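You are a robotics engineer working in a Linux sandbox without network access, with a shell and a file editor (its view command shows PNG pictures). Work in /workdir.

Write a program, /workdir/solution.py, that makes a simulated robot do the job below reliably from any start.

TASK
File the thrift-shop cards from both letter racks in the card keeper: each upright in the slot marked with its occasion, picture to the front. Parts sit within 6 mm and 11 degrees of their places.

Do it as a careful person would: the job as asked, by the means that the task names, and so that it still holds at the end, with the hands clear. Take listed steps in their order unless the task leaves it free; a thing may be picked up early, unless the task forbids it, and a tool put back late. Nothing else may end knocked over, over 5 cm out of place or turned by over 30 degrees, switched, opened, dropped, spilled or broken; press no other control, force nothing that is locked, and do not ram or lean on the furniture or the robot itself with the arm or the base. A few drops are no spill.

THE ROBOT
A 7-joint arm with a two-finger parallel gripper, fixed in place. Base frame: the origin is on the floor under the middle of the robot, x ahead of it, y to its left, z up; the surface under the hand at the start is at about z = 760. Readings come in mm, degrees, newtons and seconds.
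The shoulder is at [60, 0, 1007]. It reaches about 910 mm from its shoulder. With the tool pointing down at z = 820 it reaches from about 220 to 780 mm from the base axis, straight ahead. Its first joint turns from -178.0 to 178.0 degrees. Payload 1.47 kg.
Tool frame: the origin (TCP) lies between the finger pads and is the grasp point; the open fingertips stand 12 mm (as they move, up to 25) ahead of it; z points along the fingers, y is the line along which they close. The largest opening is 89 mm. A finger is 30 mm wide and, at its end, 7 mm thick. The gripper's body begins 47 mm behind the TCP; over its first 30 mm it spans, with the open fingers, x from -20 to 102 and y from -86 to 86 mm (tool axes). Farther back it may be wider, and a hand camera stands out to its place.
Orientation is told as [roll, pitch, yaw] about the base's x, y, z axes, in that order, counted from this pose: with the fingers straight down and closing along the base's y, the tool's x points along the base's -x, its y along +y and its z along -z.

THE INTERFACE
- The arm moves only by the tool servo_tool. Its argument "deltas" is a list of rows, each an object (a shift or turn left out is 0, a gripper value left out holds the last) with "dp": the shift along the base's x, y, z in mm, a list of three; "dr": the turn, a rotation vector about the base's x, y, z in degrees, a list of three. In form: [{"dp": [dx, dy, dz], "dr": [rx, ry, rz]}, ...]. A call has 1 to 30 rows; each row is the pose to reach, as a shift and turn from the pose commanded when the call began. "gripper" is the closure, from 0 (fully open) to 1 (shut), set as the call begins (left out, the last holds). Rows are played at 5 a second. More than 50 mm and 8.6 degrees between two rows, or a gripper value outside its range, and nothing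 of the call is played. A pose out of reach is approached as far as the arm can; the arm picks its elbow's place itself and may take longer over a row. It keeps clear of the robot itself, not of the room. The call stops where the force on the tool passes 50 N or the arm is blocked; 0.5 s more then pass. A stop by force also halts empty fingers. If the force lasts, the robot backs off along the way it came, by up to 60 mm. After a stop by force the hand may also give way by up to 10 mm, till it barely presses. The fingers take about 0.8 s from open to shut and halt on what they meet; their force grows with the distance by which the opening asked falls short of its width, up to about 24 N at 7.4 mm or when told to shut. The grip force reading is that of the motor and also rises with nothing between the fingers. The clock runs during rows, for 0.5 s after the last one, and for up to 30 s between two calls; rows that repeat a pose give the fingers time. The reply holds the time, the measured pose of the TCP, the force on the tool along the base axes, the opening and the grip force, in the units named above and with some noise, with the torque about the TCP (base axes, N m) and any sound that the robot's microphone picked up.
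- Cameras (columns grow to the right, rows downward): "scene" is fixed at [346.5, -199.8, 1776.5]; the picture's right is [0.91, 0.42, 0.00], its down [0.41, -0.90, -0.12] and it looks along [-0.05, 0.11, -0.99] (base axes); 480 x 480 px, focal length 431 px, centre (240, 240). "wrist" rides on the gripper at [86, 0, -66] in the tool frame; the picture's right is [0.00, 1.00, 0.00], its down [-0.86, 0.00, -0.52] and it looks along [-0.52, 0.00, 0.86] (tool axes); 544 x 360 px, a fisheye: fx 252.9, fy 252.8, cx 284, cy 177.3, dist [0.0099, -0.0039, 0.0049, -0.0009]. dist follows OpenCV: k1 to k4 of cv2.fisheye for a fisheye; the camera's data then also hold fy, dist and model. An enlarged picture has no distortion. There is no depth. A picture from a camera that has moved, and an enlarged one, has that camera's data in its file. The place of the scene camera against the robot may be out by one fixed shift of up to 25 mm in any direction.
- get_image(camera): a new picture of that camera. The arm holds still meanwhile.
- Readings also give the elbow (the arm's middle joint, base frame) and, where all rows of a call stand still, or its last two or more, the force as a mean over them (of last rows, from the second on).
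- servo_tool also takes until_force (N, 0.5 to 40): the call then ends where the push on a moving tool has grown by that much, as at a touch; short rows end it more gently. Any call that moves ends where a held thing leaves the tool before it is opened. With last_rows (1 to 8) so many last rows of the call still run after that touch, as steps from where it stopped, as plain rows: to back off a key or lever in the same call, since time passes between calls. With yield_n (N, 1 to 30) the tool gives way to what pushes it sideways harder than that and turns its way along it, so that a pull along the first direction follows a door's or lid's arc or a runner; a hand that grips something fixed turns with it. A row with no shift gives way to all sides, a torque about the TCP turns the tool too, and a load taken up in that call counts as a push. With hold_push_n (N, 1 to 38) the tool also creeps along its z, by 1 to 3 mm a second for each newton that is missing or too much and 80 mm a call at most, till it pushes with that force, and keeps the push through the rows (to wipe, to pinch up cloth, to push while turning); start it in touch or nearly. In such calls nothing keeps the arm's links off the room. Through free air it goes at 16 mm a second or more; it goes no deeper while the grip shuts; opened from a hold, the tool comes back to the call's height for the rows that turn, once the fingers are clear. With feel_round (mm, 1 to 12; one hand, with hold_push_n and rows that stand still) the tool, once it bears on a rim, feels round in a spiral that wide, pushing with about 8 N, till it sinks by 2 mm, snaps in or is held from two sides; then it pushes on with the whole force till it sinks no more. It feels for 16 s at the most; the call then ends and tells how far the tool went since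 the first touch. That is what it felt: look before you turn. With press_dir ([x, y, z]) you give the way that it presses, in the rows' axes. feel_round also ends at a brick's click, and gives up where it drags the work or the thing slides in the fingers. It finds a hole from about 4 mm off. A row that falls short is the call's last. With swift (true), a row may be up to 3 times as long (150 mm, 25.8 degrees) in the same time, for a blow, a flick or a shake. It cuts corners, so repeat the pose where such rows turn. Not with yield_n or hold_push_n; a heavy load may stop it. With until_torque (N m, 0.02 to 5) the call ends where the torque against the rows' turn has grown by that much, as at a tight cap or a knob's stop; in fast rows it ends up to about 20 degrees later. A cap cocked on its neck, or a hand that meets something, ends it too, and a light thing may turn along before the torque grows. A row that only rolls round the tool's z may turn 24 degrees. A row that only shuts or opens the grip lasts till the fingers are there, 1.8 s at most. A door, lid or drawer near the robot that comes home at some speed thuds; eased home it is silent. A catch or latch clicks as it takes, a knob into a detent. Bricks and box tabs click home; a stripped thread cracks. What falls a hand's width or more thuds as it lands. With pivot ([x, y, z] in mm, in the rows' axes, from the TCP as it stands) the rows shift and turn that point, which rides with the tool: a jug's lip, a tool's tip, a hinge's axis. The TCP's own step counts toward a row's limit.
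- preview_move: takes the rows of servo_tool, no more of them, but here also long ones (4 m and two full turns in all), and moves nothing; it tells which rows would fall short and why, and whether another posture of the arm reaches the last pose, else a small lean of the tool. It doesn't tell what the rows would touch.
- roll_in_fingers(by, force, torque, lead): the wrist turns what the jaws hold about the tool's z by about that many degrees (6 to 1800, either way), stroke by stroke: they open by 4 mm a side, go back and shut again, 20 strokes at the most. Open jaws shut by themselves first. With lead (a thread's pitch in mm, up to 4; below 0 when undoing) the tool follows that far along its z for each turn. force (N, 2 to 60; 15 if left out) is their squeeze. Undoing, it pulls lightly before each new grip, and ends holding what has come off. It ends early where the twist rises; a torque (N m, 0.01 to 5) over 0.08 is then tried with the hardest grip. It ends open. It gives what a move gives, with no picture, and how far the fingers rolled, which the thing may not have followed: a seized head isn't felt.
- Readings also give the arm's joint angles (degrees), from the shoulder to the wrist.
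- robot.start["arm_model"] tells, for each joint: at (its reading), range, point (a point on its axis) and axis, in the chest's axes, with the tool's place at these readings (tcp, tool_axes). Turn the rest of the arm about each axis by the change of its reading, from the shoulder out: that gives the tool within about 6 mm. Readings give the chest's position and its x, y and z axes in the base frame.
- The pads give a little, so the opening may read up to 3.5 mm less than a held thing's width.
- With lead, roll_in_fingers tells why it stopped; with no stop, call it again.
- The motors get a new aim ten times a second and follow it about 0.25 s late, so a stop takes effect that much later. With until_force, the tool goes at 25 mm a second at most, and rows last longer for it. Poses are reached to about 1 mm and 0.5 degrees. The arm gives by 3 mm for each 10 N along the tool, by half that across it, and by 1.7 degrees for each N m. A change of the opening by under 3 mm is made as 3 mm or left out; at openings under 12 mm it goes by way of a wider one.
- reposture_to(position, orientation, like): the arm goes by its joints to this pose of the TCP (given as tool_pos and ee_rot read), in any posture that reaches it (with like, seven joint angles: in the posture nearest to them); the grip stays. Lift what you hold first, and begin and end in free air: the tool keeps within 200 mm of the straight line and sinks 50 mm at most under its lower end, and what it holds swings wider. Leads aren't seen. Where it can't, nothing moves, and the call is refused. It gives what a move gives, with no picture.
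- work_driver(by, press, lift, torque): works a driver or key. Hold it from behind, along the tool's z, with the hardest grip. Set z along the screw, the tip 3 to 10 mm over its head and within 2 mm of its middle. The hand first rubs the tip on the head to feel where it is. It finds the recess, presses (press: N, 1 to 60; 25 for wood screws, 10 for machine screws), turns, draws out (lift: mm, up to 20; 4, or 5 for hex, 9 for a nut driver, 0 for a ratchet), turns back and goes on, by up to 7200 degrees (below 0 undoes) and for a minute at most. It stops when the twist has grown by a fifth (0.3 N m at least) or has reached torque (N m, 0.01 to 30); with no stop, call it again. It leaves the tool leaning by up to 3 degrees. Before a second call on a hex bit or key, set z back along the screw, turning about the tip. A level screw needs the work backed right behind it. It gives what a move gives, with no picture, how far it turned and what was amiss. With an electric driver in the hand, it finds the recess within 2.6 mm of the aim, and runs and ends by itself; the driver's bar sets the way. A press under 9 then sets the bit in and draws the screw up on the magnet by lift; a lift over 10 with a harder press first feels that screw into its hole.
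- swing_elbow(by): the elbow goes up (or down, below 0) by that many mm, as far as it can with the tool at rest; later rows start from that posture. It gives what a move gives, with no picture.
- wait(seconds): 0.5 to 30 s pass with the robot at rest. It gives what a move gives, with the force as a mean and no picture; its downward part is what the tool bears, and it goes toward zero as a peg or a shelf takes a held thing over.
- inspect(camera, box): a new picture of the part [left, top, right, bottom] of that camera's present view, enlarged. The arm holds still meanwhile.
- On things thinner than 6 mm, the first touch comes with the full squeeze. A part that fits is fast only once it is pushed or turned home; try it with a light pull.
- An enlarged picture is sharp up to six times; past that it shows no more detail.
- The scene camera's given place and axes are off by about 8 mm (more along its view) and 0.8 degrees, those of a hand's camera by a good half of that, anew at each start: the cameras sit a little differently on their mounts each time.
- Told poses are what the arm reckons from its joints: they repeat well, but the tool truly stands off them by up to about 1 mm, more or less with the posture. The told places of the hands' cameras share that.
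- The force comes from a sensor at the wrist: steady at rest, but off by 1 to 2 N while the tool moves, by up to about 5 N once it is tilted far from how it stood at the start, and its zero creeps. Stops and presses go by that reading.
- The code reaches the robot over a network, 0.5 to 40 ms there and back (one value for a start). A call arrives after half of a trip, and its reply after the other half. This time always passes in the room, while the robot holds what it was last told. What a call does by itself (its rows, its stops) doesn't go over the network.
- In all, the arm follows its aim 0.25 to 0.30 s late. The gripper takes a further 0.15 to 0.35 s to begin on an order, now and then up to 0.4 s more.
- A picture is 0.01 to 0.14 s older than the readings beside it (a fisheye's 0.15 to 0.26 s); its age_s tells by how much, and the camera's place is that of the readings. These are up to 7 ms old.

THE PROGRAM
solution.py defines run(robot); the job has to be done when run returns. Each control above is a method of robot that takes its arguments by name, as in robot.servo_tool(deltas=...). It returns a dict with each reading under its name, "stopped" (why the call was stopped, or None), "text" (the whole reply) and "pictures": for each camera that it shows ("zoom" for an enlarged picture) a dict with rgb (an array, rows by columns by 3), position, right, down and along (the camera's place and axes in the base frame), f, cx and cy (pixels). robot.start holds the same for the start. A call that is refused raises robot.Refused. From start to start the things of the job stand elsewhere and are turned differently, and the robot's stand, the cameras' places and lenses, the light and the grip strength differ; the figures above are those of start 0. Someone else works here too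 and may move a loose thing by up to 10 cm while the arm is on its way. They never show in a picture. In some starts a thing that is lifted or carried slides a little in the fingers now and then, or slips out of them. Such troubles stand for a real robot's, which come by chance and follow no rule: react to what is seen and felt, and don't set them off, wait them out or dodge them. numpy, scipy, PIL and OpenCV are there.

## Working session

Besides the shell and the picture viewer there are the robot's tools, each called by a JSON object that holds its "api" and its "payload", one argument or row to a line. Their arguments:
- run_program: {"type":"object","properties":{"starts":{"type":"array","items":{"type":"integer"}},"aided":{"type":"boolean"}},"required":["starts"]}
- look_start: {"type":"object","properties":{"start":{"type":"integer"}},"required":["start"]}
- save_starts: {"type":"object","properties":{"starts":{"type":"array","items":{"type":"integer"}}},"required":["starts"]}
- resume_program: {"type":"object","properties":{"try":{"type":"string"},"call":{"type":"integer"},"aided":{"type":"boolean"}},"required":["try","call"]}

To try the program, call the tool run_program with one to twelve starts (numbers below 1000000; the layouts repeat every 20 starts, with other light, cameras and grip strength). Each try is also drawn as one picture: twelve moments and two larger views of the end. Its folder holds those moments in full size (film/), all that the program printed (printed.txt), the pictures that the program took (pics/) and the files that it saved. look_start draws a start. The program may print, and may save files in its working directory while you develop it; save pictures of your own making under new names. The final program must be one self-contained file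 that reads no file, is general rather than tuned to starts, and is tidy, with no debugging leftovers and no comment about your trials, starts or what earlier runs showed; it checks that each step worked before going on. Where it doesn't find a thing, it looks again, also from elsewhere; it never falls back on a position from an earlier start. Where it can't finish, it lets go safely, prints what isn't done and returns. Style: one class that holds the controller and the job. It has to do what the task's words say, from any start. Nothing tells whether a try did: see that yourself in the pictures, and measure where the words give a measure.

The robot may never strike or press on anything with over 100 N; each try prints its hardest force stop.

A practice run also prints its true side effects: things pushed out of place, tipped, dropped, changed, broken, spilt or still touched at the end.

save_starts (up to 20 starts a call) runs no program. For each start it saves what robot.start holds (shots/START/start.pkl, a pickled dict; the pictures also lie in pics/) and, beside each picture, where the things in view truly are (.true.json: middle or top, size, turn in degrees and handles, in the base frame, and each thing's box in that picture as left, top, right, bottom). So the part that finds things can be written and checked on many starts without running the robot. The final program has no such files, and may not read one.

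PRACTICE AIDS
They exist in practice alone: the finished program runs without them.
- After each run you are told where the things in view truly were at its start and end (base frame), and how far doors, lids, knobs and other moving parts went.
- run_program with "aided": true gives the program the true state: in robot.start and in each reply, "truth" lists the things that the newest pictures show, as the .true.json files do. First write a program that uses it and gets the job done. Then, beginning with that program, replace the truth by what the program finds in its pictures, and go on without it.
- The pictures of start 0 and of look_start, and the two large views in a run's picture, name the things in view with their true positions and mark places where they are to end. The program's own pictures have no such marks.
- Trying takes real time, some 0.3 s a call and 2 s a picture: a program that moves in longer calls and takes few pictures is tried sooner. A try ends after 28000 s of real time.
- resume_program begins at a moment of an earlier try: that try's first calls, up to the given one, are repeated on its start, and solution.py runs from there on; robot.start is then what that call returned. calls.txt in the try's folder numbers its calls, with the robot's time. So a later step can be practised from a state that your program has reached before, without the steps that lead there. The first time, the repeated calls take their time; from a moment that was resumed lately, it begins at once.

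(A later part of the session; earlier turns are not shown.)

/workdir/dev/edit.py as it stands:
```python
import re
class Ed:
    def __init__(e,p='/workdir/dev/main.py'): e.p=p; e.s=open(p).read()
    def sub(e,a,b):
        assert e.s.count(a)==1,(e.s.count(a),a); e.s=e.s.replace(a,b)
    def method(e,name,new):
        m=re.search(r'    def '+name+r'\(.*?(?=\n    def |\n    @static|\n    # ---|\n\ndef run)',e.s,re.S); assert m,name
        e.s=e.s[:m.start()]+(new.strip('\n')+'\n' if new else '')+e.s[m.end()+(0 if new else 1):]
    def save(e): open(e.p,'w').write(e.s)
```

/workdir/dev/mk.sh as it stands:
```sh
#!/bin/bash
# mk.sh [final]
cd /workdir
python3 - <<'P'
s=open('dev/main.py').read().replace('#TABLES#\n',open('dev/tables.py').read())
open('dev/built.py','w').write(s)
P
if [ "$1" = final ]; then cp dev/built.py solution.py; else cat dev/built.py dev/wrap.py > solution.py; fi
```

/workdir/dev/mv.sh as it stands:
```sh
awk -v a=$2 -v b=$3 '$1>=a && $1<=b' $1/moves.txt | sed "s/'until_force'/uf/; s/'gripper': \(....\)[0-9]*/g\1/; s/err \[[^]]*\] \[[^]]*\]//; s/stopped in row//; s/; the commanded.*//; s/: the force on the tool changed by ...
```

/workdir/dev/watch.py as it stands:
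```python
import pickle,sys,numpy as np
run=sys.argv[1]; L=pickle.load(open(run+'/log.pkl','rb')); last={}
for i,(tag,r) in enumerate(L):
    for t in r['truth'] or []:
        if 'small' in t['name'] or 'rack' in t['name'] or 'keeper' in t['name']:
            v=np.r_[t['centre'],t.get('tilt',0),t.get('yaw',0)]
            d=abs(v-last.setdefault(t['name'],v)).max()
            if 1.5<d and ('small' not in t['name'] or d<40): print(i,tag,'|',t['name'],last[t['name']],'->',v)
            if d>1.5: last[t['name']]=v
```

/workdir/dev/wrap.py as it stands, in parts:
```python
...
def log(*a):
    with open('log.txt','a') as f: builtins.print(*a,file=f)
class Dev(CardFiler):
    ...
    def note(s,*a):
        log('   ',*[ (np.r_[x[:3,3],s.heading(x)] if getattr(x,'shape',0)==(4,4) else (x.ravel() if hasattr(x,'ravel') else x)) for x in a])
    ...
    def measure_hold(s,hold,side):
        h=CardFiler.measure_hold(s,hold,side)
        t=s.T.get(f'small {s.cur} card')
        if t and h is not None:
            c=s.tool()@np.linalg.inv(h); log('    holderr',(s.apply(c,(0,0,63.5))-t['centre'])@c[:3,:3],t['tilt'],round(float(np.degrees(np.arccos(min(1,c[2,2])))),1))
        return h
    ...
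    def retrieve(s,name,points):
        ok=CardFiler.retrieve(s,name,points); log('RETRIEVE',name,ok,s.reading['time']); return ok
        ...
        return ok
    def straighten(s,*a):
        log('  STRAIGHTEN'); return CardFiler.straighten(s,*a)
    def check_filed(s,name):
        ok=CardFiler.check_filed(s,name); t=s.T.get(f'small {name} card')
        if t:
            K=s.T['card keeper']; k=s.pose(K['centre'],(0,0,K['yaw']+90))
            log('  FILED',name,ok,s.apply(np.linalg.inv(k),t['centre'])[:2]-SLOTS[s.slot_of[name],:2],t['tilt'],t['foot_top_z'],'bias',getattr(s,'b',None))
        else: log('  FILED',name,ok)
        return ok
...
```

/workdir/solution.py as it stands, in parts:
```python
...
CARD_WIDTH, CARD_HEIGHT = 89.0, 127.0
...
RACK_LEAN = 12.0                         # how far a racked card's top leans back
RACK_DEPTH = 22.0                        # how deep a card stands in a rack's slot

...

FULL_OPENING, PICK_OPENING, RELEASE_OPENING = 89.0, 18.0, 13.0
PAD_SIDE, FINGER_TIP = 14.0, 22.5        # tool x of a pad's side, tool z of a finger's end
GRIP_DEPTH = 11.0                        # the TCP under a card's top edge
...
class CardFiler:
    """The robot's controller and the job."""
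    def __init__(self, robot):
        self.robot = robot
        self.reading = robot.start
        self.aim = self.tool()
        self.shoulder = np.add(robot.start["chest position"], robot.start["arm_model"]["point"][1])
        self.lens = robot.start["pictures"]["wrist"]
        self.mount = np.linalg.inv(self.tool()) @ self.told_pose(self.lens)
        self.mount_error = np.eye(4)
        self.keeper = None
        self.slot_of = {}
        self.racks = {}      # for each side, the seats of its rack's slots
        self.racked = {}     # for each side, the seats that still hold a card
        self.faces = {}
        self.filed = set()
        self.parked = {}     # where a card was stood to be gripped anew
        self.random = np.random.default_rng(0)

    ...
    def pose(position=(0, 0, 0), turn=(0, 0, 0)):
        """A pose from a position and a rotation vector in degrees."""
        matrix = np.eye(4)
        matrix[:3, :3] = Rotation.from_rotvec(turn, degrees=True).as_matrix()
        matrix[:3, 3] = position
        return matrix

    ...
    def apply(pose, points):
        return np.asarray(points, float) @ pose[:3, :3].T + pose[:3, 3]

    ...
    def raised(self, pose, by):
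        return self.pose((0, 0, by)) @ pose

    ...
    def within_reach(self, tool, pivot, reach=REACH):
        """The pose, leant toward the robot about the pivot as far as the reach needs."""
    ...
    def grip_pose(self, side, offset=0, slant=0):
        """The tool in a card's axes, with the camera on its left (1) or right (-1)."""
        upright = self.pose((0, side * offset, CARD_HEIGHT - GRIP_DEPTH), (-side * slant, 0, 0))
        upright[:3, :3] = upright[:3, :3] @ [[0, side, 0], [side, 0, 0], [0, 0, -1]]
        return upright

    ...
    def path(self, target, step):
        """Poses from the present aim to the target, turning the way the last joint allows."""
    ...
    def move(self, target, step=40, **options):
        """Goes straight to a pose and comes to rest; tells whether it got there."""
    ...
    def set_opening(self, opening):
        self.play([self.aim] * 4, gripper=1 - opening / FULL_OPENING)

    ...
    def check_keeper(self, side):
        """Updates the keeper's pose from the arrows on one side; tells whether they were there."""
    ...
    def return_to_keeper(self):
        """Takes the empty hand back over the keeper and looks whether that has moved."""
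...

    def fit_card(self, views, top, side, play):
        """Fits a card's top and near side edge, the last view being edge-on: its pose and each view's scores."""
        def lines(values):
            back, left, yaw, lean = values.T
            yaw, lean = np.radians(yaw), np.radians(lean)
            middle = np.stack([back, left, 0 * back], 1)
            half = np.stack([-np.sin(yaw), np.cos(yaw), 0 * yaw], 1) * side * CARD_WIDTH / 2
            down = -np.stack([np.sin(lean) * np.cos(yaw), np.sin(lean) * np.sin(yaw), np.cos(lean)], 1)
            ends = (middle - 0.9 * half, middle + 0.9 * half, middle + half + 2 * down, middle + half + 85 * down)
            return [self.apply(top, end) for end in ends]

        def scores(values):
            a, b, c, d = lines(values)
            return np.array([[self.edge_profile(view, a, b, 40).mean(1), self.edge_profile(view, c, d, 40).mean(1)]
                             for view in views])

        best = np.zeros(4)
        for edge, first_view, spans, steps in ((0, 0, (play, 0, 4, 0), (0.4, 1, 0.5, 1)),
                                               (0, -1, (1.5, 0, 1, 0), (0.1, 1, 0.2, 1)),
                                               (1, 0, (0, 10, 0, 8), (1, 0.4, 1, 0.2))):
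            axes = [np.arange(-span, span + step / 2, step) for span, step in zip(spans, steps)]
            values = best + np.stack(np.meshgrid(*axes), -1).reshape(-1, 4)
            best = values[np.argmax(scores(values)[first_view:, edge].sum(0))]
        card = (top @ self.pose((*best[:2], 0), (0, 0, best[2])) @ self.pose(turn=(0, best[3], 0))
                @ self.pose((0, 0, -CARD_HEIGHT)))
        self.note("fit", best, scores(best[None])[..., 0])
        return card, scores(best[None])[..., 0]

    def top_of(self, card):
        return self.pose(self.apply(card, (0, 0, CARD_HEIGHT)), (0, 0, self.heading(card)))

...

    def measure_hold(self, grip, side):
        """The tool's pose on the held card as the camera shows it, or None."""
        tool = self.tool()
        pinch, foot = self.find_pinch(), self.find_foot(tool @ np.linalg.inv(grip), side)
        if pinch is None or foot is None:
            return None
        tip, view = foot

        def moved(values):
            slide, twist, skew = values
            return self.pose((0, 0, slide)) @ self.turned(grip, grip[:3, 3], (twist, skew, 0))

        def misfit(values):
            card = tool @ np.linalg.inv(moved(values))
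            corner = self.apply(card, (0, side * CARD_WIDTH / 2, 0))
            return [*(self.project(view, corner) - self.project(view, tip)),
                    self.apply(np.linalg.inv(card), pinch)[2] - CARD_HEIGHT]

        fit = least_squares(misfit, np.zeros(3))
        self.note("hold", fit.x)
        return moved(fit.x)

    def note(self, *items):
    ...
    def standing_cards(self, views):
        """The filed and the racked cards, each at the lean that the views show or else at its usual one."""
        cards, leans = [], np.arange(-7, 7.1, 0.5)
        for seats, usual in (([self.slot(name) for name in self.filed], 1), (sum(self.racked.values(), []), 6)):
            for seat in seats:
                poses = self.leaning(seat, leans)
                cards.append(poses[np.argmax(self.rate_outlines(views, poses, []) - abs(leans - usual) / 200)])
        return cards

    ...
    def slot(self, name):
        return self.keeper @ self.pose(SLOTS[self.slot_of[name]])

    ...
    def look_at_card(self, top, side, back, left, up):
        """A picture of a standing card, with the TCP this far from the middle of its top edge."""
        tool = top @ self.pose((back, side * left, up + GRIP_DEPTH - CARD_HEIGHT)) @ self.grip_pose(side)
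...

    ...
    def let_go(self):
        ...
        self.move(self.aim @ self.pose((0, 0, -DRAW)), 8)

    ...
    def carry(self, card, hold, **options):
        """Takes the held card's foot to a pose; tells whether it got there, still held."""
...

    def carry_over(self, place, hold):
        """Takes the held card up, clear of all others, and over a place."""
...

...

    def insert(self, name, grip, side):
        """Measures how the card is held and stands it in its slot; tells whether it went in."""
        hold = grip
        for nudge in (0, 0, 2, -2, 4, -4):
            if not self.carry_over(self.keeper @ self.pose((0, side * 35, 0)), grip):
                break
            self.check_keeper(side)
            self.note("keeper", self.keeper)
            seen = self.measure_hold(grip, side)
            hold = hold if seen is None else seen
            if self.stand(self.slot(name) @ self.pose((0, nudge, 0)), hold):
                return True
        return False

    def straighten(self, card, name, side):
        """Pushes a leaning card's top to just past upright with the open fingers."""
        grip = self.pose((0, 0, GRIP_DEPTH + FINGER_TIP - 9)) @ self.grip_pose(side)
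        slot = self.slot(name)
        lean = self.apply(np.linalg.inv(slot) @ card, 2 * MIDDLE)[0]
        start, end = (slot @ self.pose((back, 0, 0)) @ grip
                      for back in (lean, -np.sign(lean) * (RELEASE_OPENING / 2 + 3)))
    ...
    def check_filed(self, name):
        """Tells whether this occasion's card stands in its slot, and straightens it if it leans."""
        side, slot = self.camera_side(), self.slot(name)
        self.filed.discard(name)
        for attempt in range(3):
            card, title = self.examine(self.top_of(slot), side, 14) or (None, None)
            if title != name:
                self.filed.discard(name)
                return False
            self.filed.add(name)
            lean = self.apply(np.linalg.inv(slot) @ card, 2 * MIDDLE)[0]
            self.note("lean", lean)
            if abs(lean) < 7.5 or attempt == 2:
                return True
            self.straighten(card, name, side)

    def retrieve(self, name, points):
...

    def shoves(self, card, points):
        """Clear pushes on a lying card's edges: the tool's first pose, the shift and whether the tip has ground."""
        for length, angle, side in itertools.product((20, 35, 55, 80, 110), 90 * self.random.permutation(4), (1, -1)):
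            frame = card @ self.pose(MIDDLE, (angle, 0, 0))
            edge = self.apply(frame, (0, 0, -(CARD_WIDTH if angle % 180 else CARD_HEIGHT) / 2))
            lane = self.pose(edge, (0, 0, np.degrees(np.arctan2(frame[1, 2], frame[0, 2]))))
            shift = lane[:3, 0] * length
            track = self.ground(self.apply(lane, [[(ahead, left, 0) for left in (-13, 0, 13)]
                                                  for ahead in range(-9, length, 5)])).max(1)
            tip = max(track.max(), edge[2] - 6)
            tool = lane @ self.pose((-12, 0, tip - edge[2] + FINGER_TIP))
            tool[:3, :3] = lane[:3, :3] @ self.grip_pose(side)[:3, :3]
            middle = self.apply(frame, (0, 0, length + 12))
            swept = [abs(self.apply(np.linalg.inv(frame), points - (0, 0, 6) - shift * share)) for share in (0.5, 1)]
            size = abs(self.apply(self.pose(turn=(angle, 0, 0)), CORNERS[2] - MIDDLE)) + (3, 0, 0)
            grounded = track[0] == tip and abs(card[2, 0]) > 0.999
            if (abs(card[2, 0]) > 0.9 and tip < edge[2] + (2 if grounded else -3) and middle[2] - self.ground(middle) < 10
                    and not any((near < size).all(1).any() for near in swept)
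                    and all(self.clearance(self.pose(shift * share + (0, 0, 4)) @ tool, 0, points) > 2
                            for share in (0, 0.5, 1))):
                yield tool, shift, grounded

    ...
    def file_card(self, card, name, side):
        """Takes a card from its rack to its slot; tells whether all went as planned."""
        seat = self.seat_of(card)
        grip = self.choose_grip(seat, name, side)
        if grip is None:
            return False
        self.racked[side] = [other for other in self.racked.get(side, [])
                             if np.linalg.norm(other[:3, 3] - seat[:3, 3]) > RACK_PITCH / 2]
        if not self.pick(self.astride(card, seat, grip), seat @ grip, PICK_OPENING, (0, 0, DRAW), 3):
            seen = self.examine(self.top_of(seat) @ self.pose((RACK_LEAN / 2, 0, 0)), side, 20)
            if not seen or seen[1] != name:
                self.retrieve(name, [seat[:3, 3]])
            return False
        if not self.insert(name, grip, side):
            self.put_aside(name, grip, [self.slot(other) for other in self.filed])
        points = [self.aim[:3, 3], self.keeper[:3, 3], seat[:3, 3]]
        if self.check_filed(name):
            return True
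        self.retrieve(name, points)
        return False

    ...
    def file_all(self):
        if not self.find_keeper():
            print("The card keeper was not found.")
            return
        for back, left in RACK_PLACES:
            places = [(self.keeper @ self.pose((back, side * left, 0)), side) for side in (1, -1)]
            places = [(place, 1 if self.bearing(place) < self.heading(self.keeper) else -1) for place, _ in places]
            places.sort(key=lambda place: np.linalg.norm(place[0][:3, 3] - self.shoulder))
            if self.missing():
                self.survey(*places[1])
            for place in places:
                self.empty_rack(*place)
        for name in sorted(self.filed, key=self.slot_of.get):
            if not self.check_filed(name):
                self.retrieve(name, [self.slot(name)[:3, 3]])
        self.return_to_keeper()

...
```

View /workdir/pics/m.png

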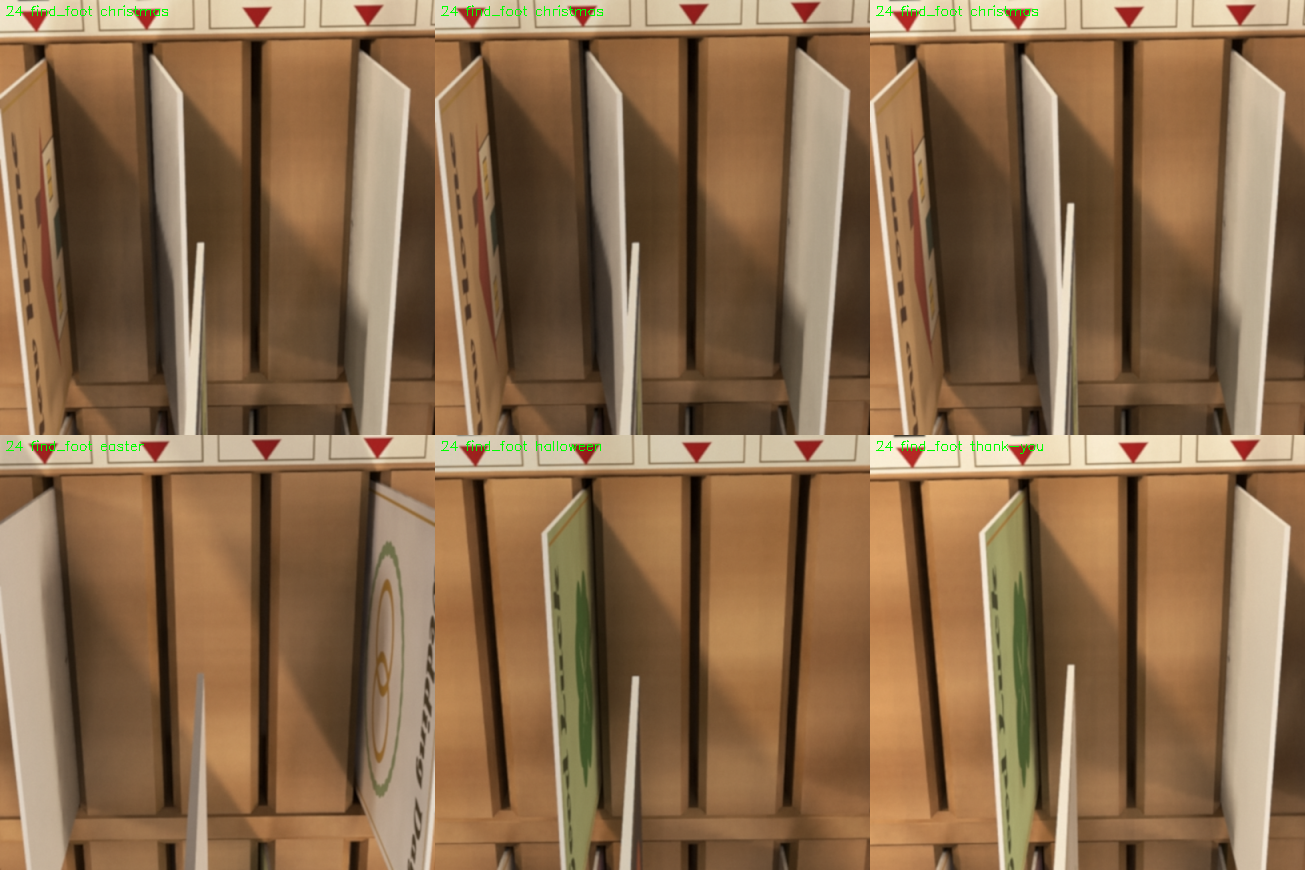

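```bash
cd /workdir && cat > dev/e22.py <<'E'
import sys; sys.path.insert(0,'dev')
from edit import Ed
e=Ed()
e.sub("RACK_DEPTH = 22.0 ","KNOCKED_LEAN, KNOCKED_ANGLE = -19.0, -9.0   # that of a card knocked forward, in mm and degrees\nRACK_DEPTH = 22.0 ")
e.sub("FULL_OPENING, PICK_OPENING, RELEASE_OPENING = 89.0, 18.0, 13.0","FULL_OPENING, PICK_OPENING, RELEASE_OPENING, NUDGE_OPENING = 89.0, 18.0, 13.0, 8.0")
e.sub("def fit_card(self, views, top, side, play):","def fit_card(self, views, top, side, play, yaws=4, lean=0, leans=8):")
e.sub("""            back, left, yaw, lean = values.T
            yaw, lean = np.radians(yaw), np.radians(lean)
""","""            back, left = values.T[:2]
            yaw, tilt = np.radians(values.T[2:])
""")
e.sub("down = -np.stack([np.sin(lean) * np.cos(yaw), np.sin(lean) * np.sin(yaw), np.cos(lean)], 1)","down = -np.stack([np.sin(tilt) * np.cos(yaw), np.sin(tilt) * np.sin(yaw), np.cos(tilt)], 1)")
e.sub("        best = np.zeros(4)\n","        best = np.array([0.0, 0, 0, lean])\n")
e.sub("(play, 0, 4, 0)","(play, 0, yaws, 0)")
e.sub("(0, 10, 0, 8), (1, 0.4, 1, 0.2)","(0, 10 + play / 2, 0, leans), (1, 0.4, 1, 0.2)")
e.sub("cards, leans = [], np.arange(-7, 7.1, 0.5)","cards, leans = [], np.arange(KNOCKED_ANGLE, 7.1, 0.5)")
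e.sub("""    def measure_hold(self, grip, side):
        \"\"\"The tool's pose on the held card as the camera shows it, or None.\"\"\"""","""    def measure_hold(self, grip, side):
        \"\"\"How far the held card has turned in the fingers and the tool's pose on it, or None.\"\"\"""")
e.sub("        return moved(fit.x)\n","        return abs(fit.x[1]), moved(fit.x)\n")
e.method('insert','''
    def insert(self, name, grip, side):
        """Measures how the card is held, over strips of bare wood, and stands it in its slot; tells whether it did."""
        hold, strips = grip, itertools.cycle((2, 32, -28))
        for nudge in (0, 0, 2, -2, 4, -4):
            twist = np.inf
            for back in itertools.islice(strips, 3):
                if not self.carry_over(self.keeper @ self.pose((back, side * 35, 0)), grip):
                    return False
                self.check_keeper(side)
                self.note("keeper", self.keeper)
                seen = self.measure_hold(grip, side)
                if seen and seen[0] < twist:
                    twist, hold = seen
                if twist < 3:
                    break
            if self.stand(self.slot(name) @ self.pose((0, nudge, 0)), hold):
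                return True
        return False
''')
e.method('straighten','''
    def push_top(self, top, side, start, end, depth, opening):
        """Sinks the fingertips this deep under the level of a top edge and moves them along its back axis."""
        tool = top @ self.pose((0, 0, GRIP_DEPTH + FINGER_TIP - CARD_HEIGHT - depth)) @ self.grip_pose(side)
        start, end = (self.within_reach(self.pose(top[:3, 0] * back) @ tool, self.apply(top, (back, 0, -depth)))
                      for back in (start, end))
        self.set_opening(opening)
        if self.move(self.raised(start, 20)) and self.move(start, 4, until_force=2):
            self.move(end, 2, until_force=3)
        self.move(self.raised(self.aim, 25), 8)
        self.disturbed = True

    def tip_back(self, seat, side):
        """Looks whether a racked card has been knocked forward, and if so tips it back."""
        top = self.top_of(seat) @ self.pose((KNOCKED_LEAN, 0, -1))
        views = [self.look_at_card(top, side, -70, -25, 95), self.look_at_card(top, side, -15, 0, 60)]
        card, scores = self.fit_card(views, top, side, 20, yaws=12, lean=KNOCKED_ANGLE, leans=3)
        if scores[-1].min() > 0.3:
            self.push_top(self.top_of(card), side, -12, RACK_LEAN - KNOCKED_LEAN - 8, 3, 0)
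''')
e.sub("            self.straighten(card, name, side)\n","            self.push_top(self.top_of(slot), side, lean, -np.sign(lean) * (NUDGE_OPENING / 2 + 3), 6, NUDGE_OPENING)\n")
e.sub('''    def shoves(self, card, points):''','''    def recover(self, name, points):
        """Files a card that went astray and sets right the racked cards that it may have knocked."""
        self.disturbed = True
        self.retrieve(name, points)
        self.return_to_keeper()
        for side, seats in self.racked.items():
            for seat in reversed(seats):
                self.tip_back(seat, side)

    def shoves(self, card, points):''')
e.sub("                self.retrieve(name, [seat[:3, 3]])","                self.recover(name, [seat[:3, 3]])")
e.sub("""        self.retrieve(name, points)
        return False""","""        self.recover(name, points)
        return False""")
e.sub("""        for name in sorted(self.filed, key=self.slot_of.get):
            if not self.check_filed(name):
                self.retrieve(name, [self.slot(name)[:3, 3]])
""","""        for _ in range(4):
            self.disturbed = False
            for name in sorted(self.filed, key=self.slot_of.get):
                if not self.check_filed(name):
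                    self.recover(name, [self.slot(name)[:3, 3]])
            if not self.disturbed:
                break
""")
e.sub("        self.random = ","        self.disturbed = False   # whether a filed card may have been touched since it was checked\n        self.random = ")
e.save()
w=Ed('/workdir/dev/wrap.py')
w.sub("c=s.tool()@np.linalg.inv(h);","c=s.tool()@np.linalg.inv(h[1]);")
w.sub("""    def straighten(s,*a):
        log('  STRAIGHTEN'); return CardFiler.straighten(s,*a)""","""    def push_top(s,*a):
        log('  STRAIGHTEN' if a[-1] else '  TIPBACK',s.reading['time']); return CardFiler.push_top(s,*a)""")
w.save()
E
python3 dev/e22.py; cat > dev/knock.py <<'E'

# ---- development: knocked racks and leaning filed cards ----
import random
class Dropped(BaseException): pass
class Knock(Dev):
    def file_card(s,card,name,side):
        ok=Dev.file_card(s,card,name,side)
        if len(s.filed)==s.when and not getattr(s,'did',0):
            s.did=1
            for sd,seats in s.racked.items():
                for k,seat in enumerate(seats):
                    if s.rnd.random()<0.6:
                        top=s.top_of(seat); s.look_at_card(top,sd,0,0,60)
                        CardFiler.push_top(s,top,sd,12,-19-4-s.rnd.choice([0,0,6]),6,8)
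            log('KNOCKED')
            s.return_to_keeper()
            for sd, seats in s.racked.items():
                for seat in reversed(seats):
                    s.tip_back(seat, sd)
            return False
        return ok
    def stand(s,place,hold):
        if s.rnd.random()<0.35 and s.carry_over(place,hold) and s.carry(s.raised(place,80),hold,step=10) and s.carry(s.raised(place,40),hold,step=5,until_force=3) and s.move(s.raised(place,18)@hold,2,until_force=2.5):
            log('LOOSE'); s.move(s.pose(place[:3,0]*s.rnd.choice([-2,2]))@s.aim); s.let_go(); return True
        return Dev.stand(s,place,hold)
def run(robot):
    d=Knock(robot); d.rnd=random.Random(int(np.asarray(robot.start['pictures']['scene']['rgb']).sum()))
    d.when=d.rnd.randint(1,3)
    try: d.run()
    except Exception: log(traceback.format_exc()); raise
    finally: pickle.dump(d.pics,open('log.pkl','wb')); log('done',len(d.filed),d.reading['time'])
E
bash dev/mk.sh; cat dev/knock.py >> solution.py; python3 -c "import ast;ast.parse(open('solution.py').read())"
```

```text
(no output)
```

{"api": "run_program", "payload": {
  "starts": [55,62,69],
  "aided": true
}}

```text
start 55: the program ran to its end; ended at 965 s after 659 calls; force stops 0; side effects: none; picture: runs/022_start55/film.png
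truly, at the start (base frame, mm): small halloween card middle [303.0, 268.0, 829.0], turned -74.0 degrees; small thank-you card middle [332.0, 276.0, 835.0], turned -74.0 degrees; small new home card middle [361.0, 285.0, 841.0], turned -74.0 degrees; small christmas card middle [390.0, 293.0, 847.0], turned -74.0 degrees; small new baby card middle [419.0, 301.0, 853.0], turned -74.0 degrees; small valentine card middle [447.0, 309.0, 859.0], turned -74.0 degrees; small wedding card middle [365.0, -250.0, 829.0], turned -87.0 degrees; small good luck card middle [395.0, -248.0, 835.0], turned -87.0 degrees; small birthday card middle [425.0, -247.0, 841.0], turned -87.0 degrees; small easter card middle [455.0, -245.0, 847.0], turned -87.0 degrees; small get-well card middle [485.0, -244.0, 853.0], turned -87.0 degrees; short letter rack middle [419.0, -247.0, 786.0], turned -87.0 degrees; journal cover middle [582.0, -435.0, 799.0], turned to -0.0 degrees (shut 0.0, open 192.0); brown junk journal middle [588.0, -442.0, 779.0], turned -102.0 degrees
truly, at the end (base frame, mm): small halloween card middle [294.0, 266.0, 829.0], turned -74.0 degrees; small thank-you card middle [318.0, 273.0, 835.0], turned -74.0 degrees; small new home card middle [477.0, -43.0, 831.0], turned -90.0 degrees; small christmas card middle [357.0, 63.0, 831.0], turned -90.0 degrees; small new baby card middle [507.0, 63.0, 831.0], turned -90.0 degrees; small valentine card middle [416.0, -41.0, 831.0], turned -90.0 degrees; small wedding card middle [477.0, 62.0, 831.0], turned -90.0 degrees; small good luck card middle [376.0, -249.0, 835.0], turned -88.0 degrees; small birthday card middle [387.0, 65.0, 831.0], turned -90.0 degrees; small easter card middle [357.0, -42.0, 831.0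], turned -90.0 degrees; small get-well card middle [447.0, 62.0, 831.0], turned -90.0 degrees; card keeper middle [430.0, 10.0, 776.0], turned -90.0 degrees; short letter rack middle [415.0, -248.0, 786.0], turned -88.0 degrees; front leaf of the bethlehem card middle [712.0, -139.0, 772.0], turned to -0.0 degrees (shut 0.0, open 180.0); front leaf of the gold-bordered star card middle [735.0, -82.0, 768.0], turned to -0.0 degrees (shut 0.0, open 180.0); front leaf of the navy silent night card middle [753.0, -83.0, 769.0], turned to -0.0 degrees (shut 0.0, open 180.0)
truly, parts that move: journal cover turns from 0 (shut) to 192 (open) degrees: -0 at the start, -0 to -0 on the way, -0 at the end; front leaf of the gold-bordered star card turns from 0 (shut) to 180 (open) degrees: -0 at the start, -0 to -0 on the way, -0 at the end; front leaf of the bethlehem card turns from 0 (shut) to 180 (open) degrees: -0 at the start, -0 to -0 on the way, -0 at the end; front leaf of the navy silent night card turns from 0 (shut) to 180 (open) degrees: -0 at the start, -0 to -0 on the way, -0 at the end; front leaf of the blue best-wishes card turns from 0 (shut) to 180 (open) degrees: -0 at the start, -0 to -0 on the way, -0 at the end; front leaf of the birthday card turns from 0 (shut) to 180 (open) degrees: -0 at the start, -0 to -0 on the way, -0 at the end; front leaf of the misty landscape card turns from 0 (shut) to 180 (open) degrees: -0 at the start, -0 to -0 on the way, -0 at the end
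Not filed: thank-you, halloween, good luck

start 62: the program ran to its end; ended at 870 s after 590 calls; force stops 0; side effects: none; picture: runs/022_start62/film.png
truly, at the start (base frame, mm): small halloween card middle [201.0, 593.0, 829.0], turned -56.0 degrees; small thank-you card middle [226.0, 610.0, 835.0], turned -56.0 degrees; small new home card middle [251.0, 627.0, 841.0], turned -56.0 degrees; small christmas card middle [276.0, 644.0, 847.0], turned -56.0 degrees; small new baby card middle [301.0, 660.0, 853.0], turned -56.0 degrees; small valentine card middle [326.0, 677.0, 859.0], turned -56.0 degrees; small wedding card middle [548.0, 179.0, 829.0], turned -35.0 degrees; small good luck card middle [565.0, 204.0, 835.0], turned -35.0 degrees; small birthday card middle [583.0, 228.0, 841.0], turned -35.0 degrees; small easter card middle [600.0, 253.0, 847.0], turned -35.0 degrees; small get-well card middle [617.0, 277.0, 853.0], turned -35.0 degrees; card keeper middle [438.0, 453.0, 776.0], turned -45.0 degrees; short letter rack middle [579.0, 224.0, 786.0], turned -35.0 degrees
truly, at the end (base frame, mm): small halloween card middle [444.0, 385.0, 831.0], turned -45.0 degrees; small thank-you card middle [388.0, 478.0, 831.0], turned -45.0 degrees; small new home card middle [229.0, 615.0, 841.0], turned -58.0 degrees; small christmas card middle [242.0, 624.0, 847.0], turned -58.0 degrees; small new baby card middle [280.0, 646.0, 853.0], turned -58.0 degrees; small valentine card middle [293.0, 655.0, 859.0], turned -58.0 degrees; small wedding card middle [433.0, 523.0, 831.0], turned -45.0 degrees; small good luck card middle [488.0, 428.0, 831.0], turned -45.0 degrees; small birthday card middle [370.0, 458.0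, 831.0], turned -45.0 degrees; small easter card middle [423.0, 363.0, 831.0], turned -45.0 degrees; small get-well card middle [412.0, 501.0, 831.0], turned -45.0 degrees; card keeper middle [438.0, 453.0, 776.0], turned -45.0 degrees; short letter rack middle [576.0, 219.0, 786.0], turned -35.0 degrees; front leaf of the bethlehem card middle [743.0, 547.0, 772.0], turned to -0.0 degrees (shut 0.0, open 180.0); bethlehem card middle [743.0, 547.0, 771.0], turned 46.0 degrees; long letter rack middle [237.0, 619.0, 789.0], turned -58.0 degrees
truly, parts that move: front leaf of the bethlehem card turns from 0 (shut) to 180 (open) degrees: -0 at the start, -0 to -0 on the way, -0 at the end; front leaf of the gold-bordered star card turns from 0 (shut) to 180 (open) degrees: -0 at the start, -0 to -0 on the way, -0 at the end; journal cover turns from 0 (shut) to 192 (open) degrees: -0 at the start, -0 to -0 on the way, -0 at the end; front leaf of the blue best-wishes card turns from 0 (shut) to 180 (open) degrees: -0 at the start, -0 to -0 on the way, -0 at the end; third journal page turns from 0 (shut) to 178 (open) degrees: -0 at the start, -0 to -0 on the way, -0 at the end; front leaf of the birthday card turns from 0 (shut) to 180 (open) degrees: -0 at the start, -0 to -0 on the way, -0 at the end; flap of the cream envelope turns from 0 (shut) to 180 (open) degrees: 0.3 at the start, 0.3 to 0.3 on the way, 0.3 at the end; front leaf of the misty landscape card turns from 0 (shut) to 180 (open) degrees: -0 at the start, -0 to -0 on the way, -0 at the end
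Not filed: christmas, new baby, valentine, new home

start 69: the program ran to its end; ended at 1276 s after 882 calls; force stops 0; side effects: none; picture: runs/022_start69/film.png
truly, at the start (base frame, mm): small halloween card middle [368.0, 314.0, 829.0], turned -62.0 degrees; small thank-you card middle [394.0, 328.0, 835.0], turned -62.0 degrees; small new home card middle [421.0, 342.0, 841.0], turned -62.0 degrees; small christmas card middle [447.0, 357.0, 847.0], turned -62.0 degrees; small new baby card middle [474.0, 371.0, 853.0], turned -62.0 degrees; small valentine card middle [500.0, 385.0, 859.0], turned -62.0 degrees; small wedding card middle [363.0, -207.0, 829.0], turned -82.0 degrees; small good luck card middle [393.0, -203.0, 835.0], turned -82.0 degrees; small birthday card middle [423.0, -199.0, 841.0], turned -82.0 degrees; small easter card middle [452.0, -195.0, 847.0], turned -82.0 degrees; small get-well card middle [482.0, -191.0, 853.0], turned -82.0 degrees; long letter rack middle [429.0, 347.0, 789.0], turned -62.0 degrees; card keeper middle [480.0, 60.0, 776.0], turned -90.0 degrees; white coffee mug middle [772.0, 245.0, 820.0], turned -83.0 degrees; clear plastic bag middle [701.0, 516.0, 762.0]; red coaster middle [775.0, 264.0, 762.0], turned -90.0 degrees
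truly, at the end (base frame, mm): small halloween card middle [432.0, 7.0, 831.0], turned -90.0 degrees; small thank-you card middle [467.0, 113.0, 831.0], turned -90.0 degrees; small new home card middle [527.0, 8.0, 831.0], turned -90.0 degrees; small christmas card middle [404.0, 112.0, 831.0], turned -90.0 degrees; small new baby card middle [407.0, 114.0, 831.0], turned -90.0 degrees; small valentine card middle [468.0, 6.0, 831.0], turned -90.0 degrees; small wedding card middle [527.0, 113.0, 831.0], turned -90.0 degrees; small good luck card middle [497.0, 7.0, 831.0], turned -90.0 degrees; small birthday card middle [437.0, 112.0, 831.0], turned -90.0 degrees; small easter card middle [407.0, 7.0, 831.0], turned -90.0 degrees; small get-well card middle [498.0, 114.0, 831.0], turned -90.0 degrees; card keeper middle [480.0, 60.0, 776.0], turned -90.0 degrees; short letter rack middle [412.0, -201.0, 786.0], turned -82.0 degrees; front leaf of the bethlehem card middle [762.0, -89.0, 772.0], turned to -0.0 degrees (shut 0.0, open 180.0); front leaf of the gold-bordered star card middle [785.0, -32.0, 768.0], turned to -0.0 degrees (shut 0.0, open 180.0); long letter rack middle [394.0, 325.0, 789.0], turned -61.0 degrees
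truly, parts that move: front leaf of the gold-bordered star card turns from 0 (shut) to 180 (open) degrees: -0 at the start, -0 to -0 on the way, -0 at the end; front leaf of the bethlehem card turns from 0 (shut) to 180 (open) degrees: -0 at the start, -0 to -0 on the way, -0 at the end; front leaf of the navy silent night card turns from 0 (shut) to 180 (open) degrees: -0 at the start, -0 to -0 on the way, -0 at the end; journal cover turns from 0 (shut) to 192 (open) degrees: -0 at the start, -0 to -0 on the way, -0 at the end; front leaf of the blue best-wishes card turns from 0 (shut) to 180 (open) degrees: -0 at the start, -0 to -0 on the way, -0 at the end; third journal page turns from 0 (shut) to 178 (open) degrees: -0 at the start, -0 to -0 on the way, -0 at the end; front leaf of the birthday card turns from 0 (shut) to 180 (open) degrees: -0 at the start, -0 to -0 on the way, -0 at the end; front leaf of the misty landscape card turns from 0 (shut) to 180 (open) degrees: -0 at the start, -0 to -0 on the way, -0 at the end
Not filed: new baby
```

```bash
cd /workdir; for s in 55 62; do echo "## $s"; sed -n '/^KNOCKED/,$p' runs/022_start$s/log.txt | grep "  fit \|TIPBACK\|rack \[\|STOP\|PICK\|^card" | head -32 | sed 's/stopped in row//; s/; the commanded.*//; s/: the force on the tool changed by as much as was asked//; s/  */ /g' | cut -c1-110; done; python3 dev/watch.py runs/022_start55 | head -24 | sed 's/  */ /g; s/look_at_card//'
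```

```text
## 55
 fit [ 0.5 -0.4 0.4 -8.2] [0.73 0.82 0.59 0.89]
 TIPBACK 195.3
 fit [-3. 18. -0.4 -6.4] [0.21 0.09 0.5 0.47]
 TIPBACK 212.6
 fit [19.9 10. -0.2 -6.8] [0.3 0.1 0.44 0.28]
 fit [ 0.6 -0.4 -0.2 -8.6] [0.82 0.85 0.58 0.88]
 TIPBACK 231.9
 fit [ 0.5 -0.4 -0. -8.6] [0.79 0.78 0.57 0.88]
 TIPBACK 247.9
 fit [13.3 0.4 -0.2 -6. ] [0.05 0.48 0.74 0.06]
 fit [ -4.1 -14.8 -0.1 -6. ] [-0.24 0.18 0.69 0.39]
 TIPBACK 267.9
 fit [ -3.9 -14.4 -0.5 -6. ] [-0.34 0.1 0.48 0.19]
 fit [ 19.9 0.4 -0.1 -12. ] [0.14 0.13 0.14 0.22]
 fit [-3.8 -1.2 -1.1 -8.6] [0.55 0.63 0.28 0.61]
 rack [0.12 0.01 0.66 0.61 0.37 0.02] [ 365.96 -248.89 892.02 1.92]
 fit [ 0.9 -3.4 0.5 -8. ] [-0.34 0.34 0.19 0.49]
card None
 fit [ 0.6 -0.2 -0. 6. ] [0.82 0.3 0.71 0.72]
card birthday err [-0.07 0.22 -0.14] -0.1
 fit [ 4.2 1.4 -0. 1.8] [0.82 0.36 0.8 0.56]
card birthday err [-0.25 -0.62 0.54] -0.1
 fit [ 0.6 -1. -0.2 6.2] [0.8 0.46 0.77 0.31]
card easter err [-0.31 0.95 -0.14] -0.3
 fit [ 4.1 -1. -0.2 2.2] [0.68 0.47 0.68 0.36]
card easter err [-1.05 0.28 0.53] -0.3
 fit [ 0.6 -1.8 -0.1 5.8] [0.7 0.3 0.84 0.56]
card get-well err [ 0.12 0.65 -0.14] -0.2
 fit [ 4.3 -3.4 -0.2 2.2] [0.78 0.31 0.79 0.53]
card get-well err [-0.67 1.06 0.54] -0.3
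 rack [0.14 0.02 0.68 0.68 0.63 0.4 ] [309.74 271.13 892.02 15.92]
 fit [-0.9 2.6 -0. -8. ] [0.22 0.36 0.68 0.73]
## 62
 fit [-3.5 -0. 1.1 -8.2] [0.52 0.81 0.49 0.85]
 TIPBACK 282.3
 fit [ 12.5 20. 0.3 -11. ] [-0.05 0.1 0.57 0.48]
 TIPBACK 292.1
 STOP 300.6 [287.6, 674.2, 935.0] {'until_force': 3} 14
 fit [ 0.4 2. -1.8 -9. ] [-0.16 0.85 0.27 0.66]
 fit [ 0.4 2.4 -1.5 -8.8] [0.77 0.81 0.54 0.79]
 TIPBACK 310.0
 fit [16.9 -2.8 -2. -7.2] [0.04 0.17 0.14 0.06]
 fit [ 5.6 3.2 -1.9 -6.4] [0.33 0.85 0.62 0.89]
 TIPBACK 330.4
 fit [-3.5 -2.4 -0. -8.6] [0.37 0.31 0.7 0.86]
 TIPBACK 351.5
 fit [-3.4 -2.4 -0. -8.8] [0.65 0.44 0.49 0.86]
 TIPBACK 367.3
 rack [0.01 0.01 0.03 0.59 0.36 0.01] [547.79 180.17 892.13 55.24]
 fit [ 0.9 -1. -0. 6.4] [0.8 0.41 0.72 0.58]
card easter err [-0.78 0.95 -0.06] 0.2
 fit [ 1.8 0.2 -0. 1.6] [0.7 0.48 0.65 0.21]
card easter err [-2.74 1.43 0.58] 0.2
 fit [ 0.2 -1. 0.3 6. ] [0.71 0.28 0.76 0.58]
card get-well err [-0.44 2.2 -0.07] 0.5
 fit [ 1.9 -1. -0. 0.6] [0.76 0.28 0.79 0.46]
card get-well err [-1.05 1.64 0.63] 0.2
 rack [0.53 0.44 0.21 0.02 0.08 0.03] [205.43 600.28 892.13 31.24]
 fit [-1.2 0.6 0.7 6.2] [0.82 0.84 0.81 0.88]
card halloween err [-1.7 0.53 -0.18] -0.1
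 fit [ 0.9 0.6 -0.2 -0.2] [0.87 0.84 0.7 0.79]
card halloween err [-0.59 0.83 0.64] 0.0
 fit [-1.4 0.6 0.7 6.2] [-0.11 0.53 0.74 0.77]
card thank-you err [-2.43 0.09 -0.26] -0.1
 fit [11.8 1.4 0.9 6.2] [0.6 0.34 0.48 0.6 ]
20  wedding | small halloween card [303. 268. 829. 6. -74.] -> [295. 266. 829. 2. -74.]
20  wedding | small thank-you card [332. 276. 835. 6. -74.] -> [318. 272. 835. 9. -74.]
21  wedding | small new home card [361. 285. 841. 6. -74.] -> [347. 281. 841. 9. -74.]
22  wedding | small new baby card [419. 301. 853. 6. -74.] -> [411. 299. 853. 2. -74.]
22  wedding | small valentine card [447. 309. 859. 6. -74.] -> [434. 306. 859. 9. -74.]
23  wedding | small good luck card [ 395. -248. 835. 6. -87.] -> [ 376. -249. 835. 9. -88.]
23  wedding | small birthday card [ 425. -247. 841. 6. -87.] -> [ 420. -248. 841. 6. -88.]
23  wedding | small easter card [ 455. -245. 847. 6. -87.] -> [ 450. -247. 847. 6. -88.]
23  wedding | small get-well card [ 485. -244. 853. 6. -87.] -> [ 480. -246. 853. 6. -88.]
23  wedding | short letter rack [ 419. -247. 786. 0. -87.] -> [ 414. -248. 786. 0. -88.]
29  wedding | small new baby card [411. 299. 853. 2. -74.] -> [419. 301. 853. 6. -74.]
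29  wedding | small valentine card [434. 306. 859. 9. -74.] -> [447. 309. 859. 6. -74.]
35  wedding | small new home card [347. 281. 841. 9. -74.] -> [361. 285. 841. 6. -74.]
```

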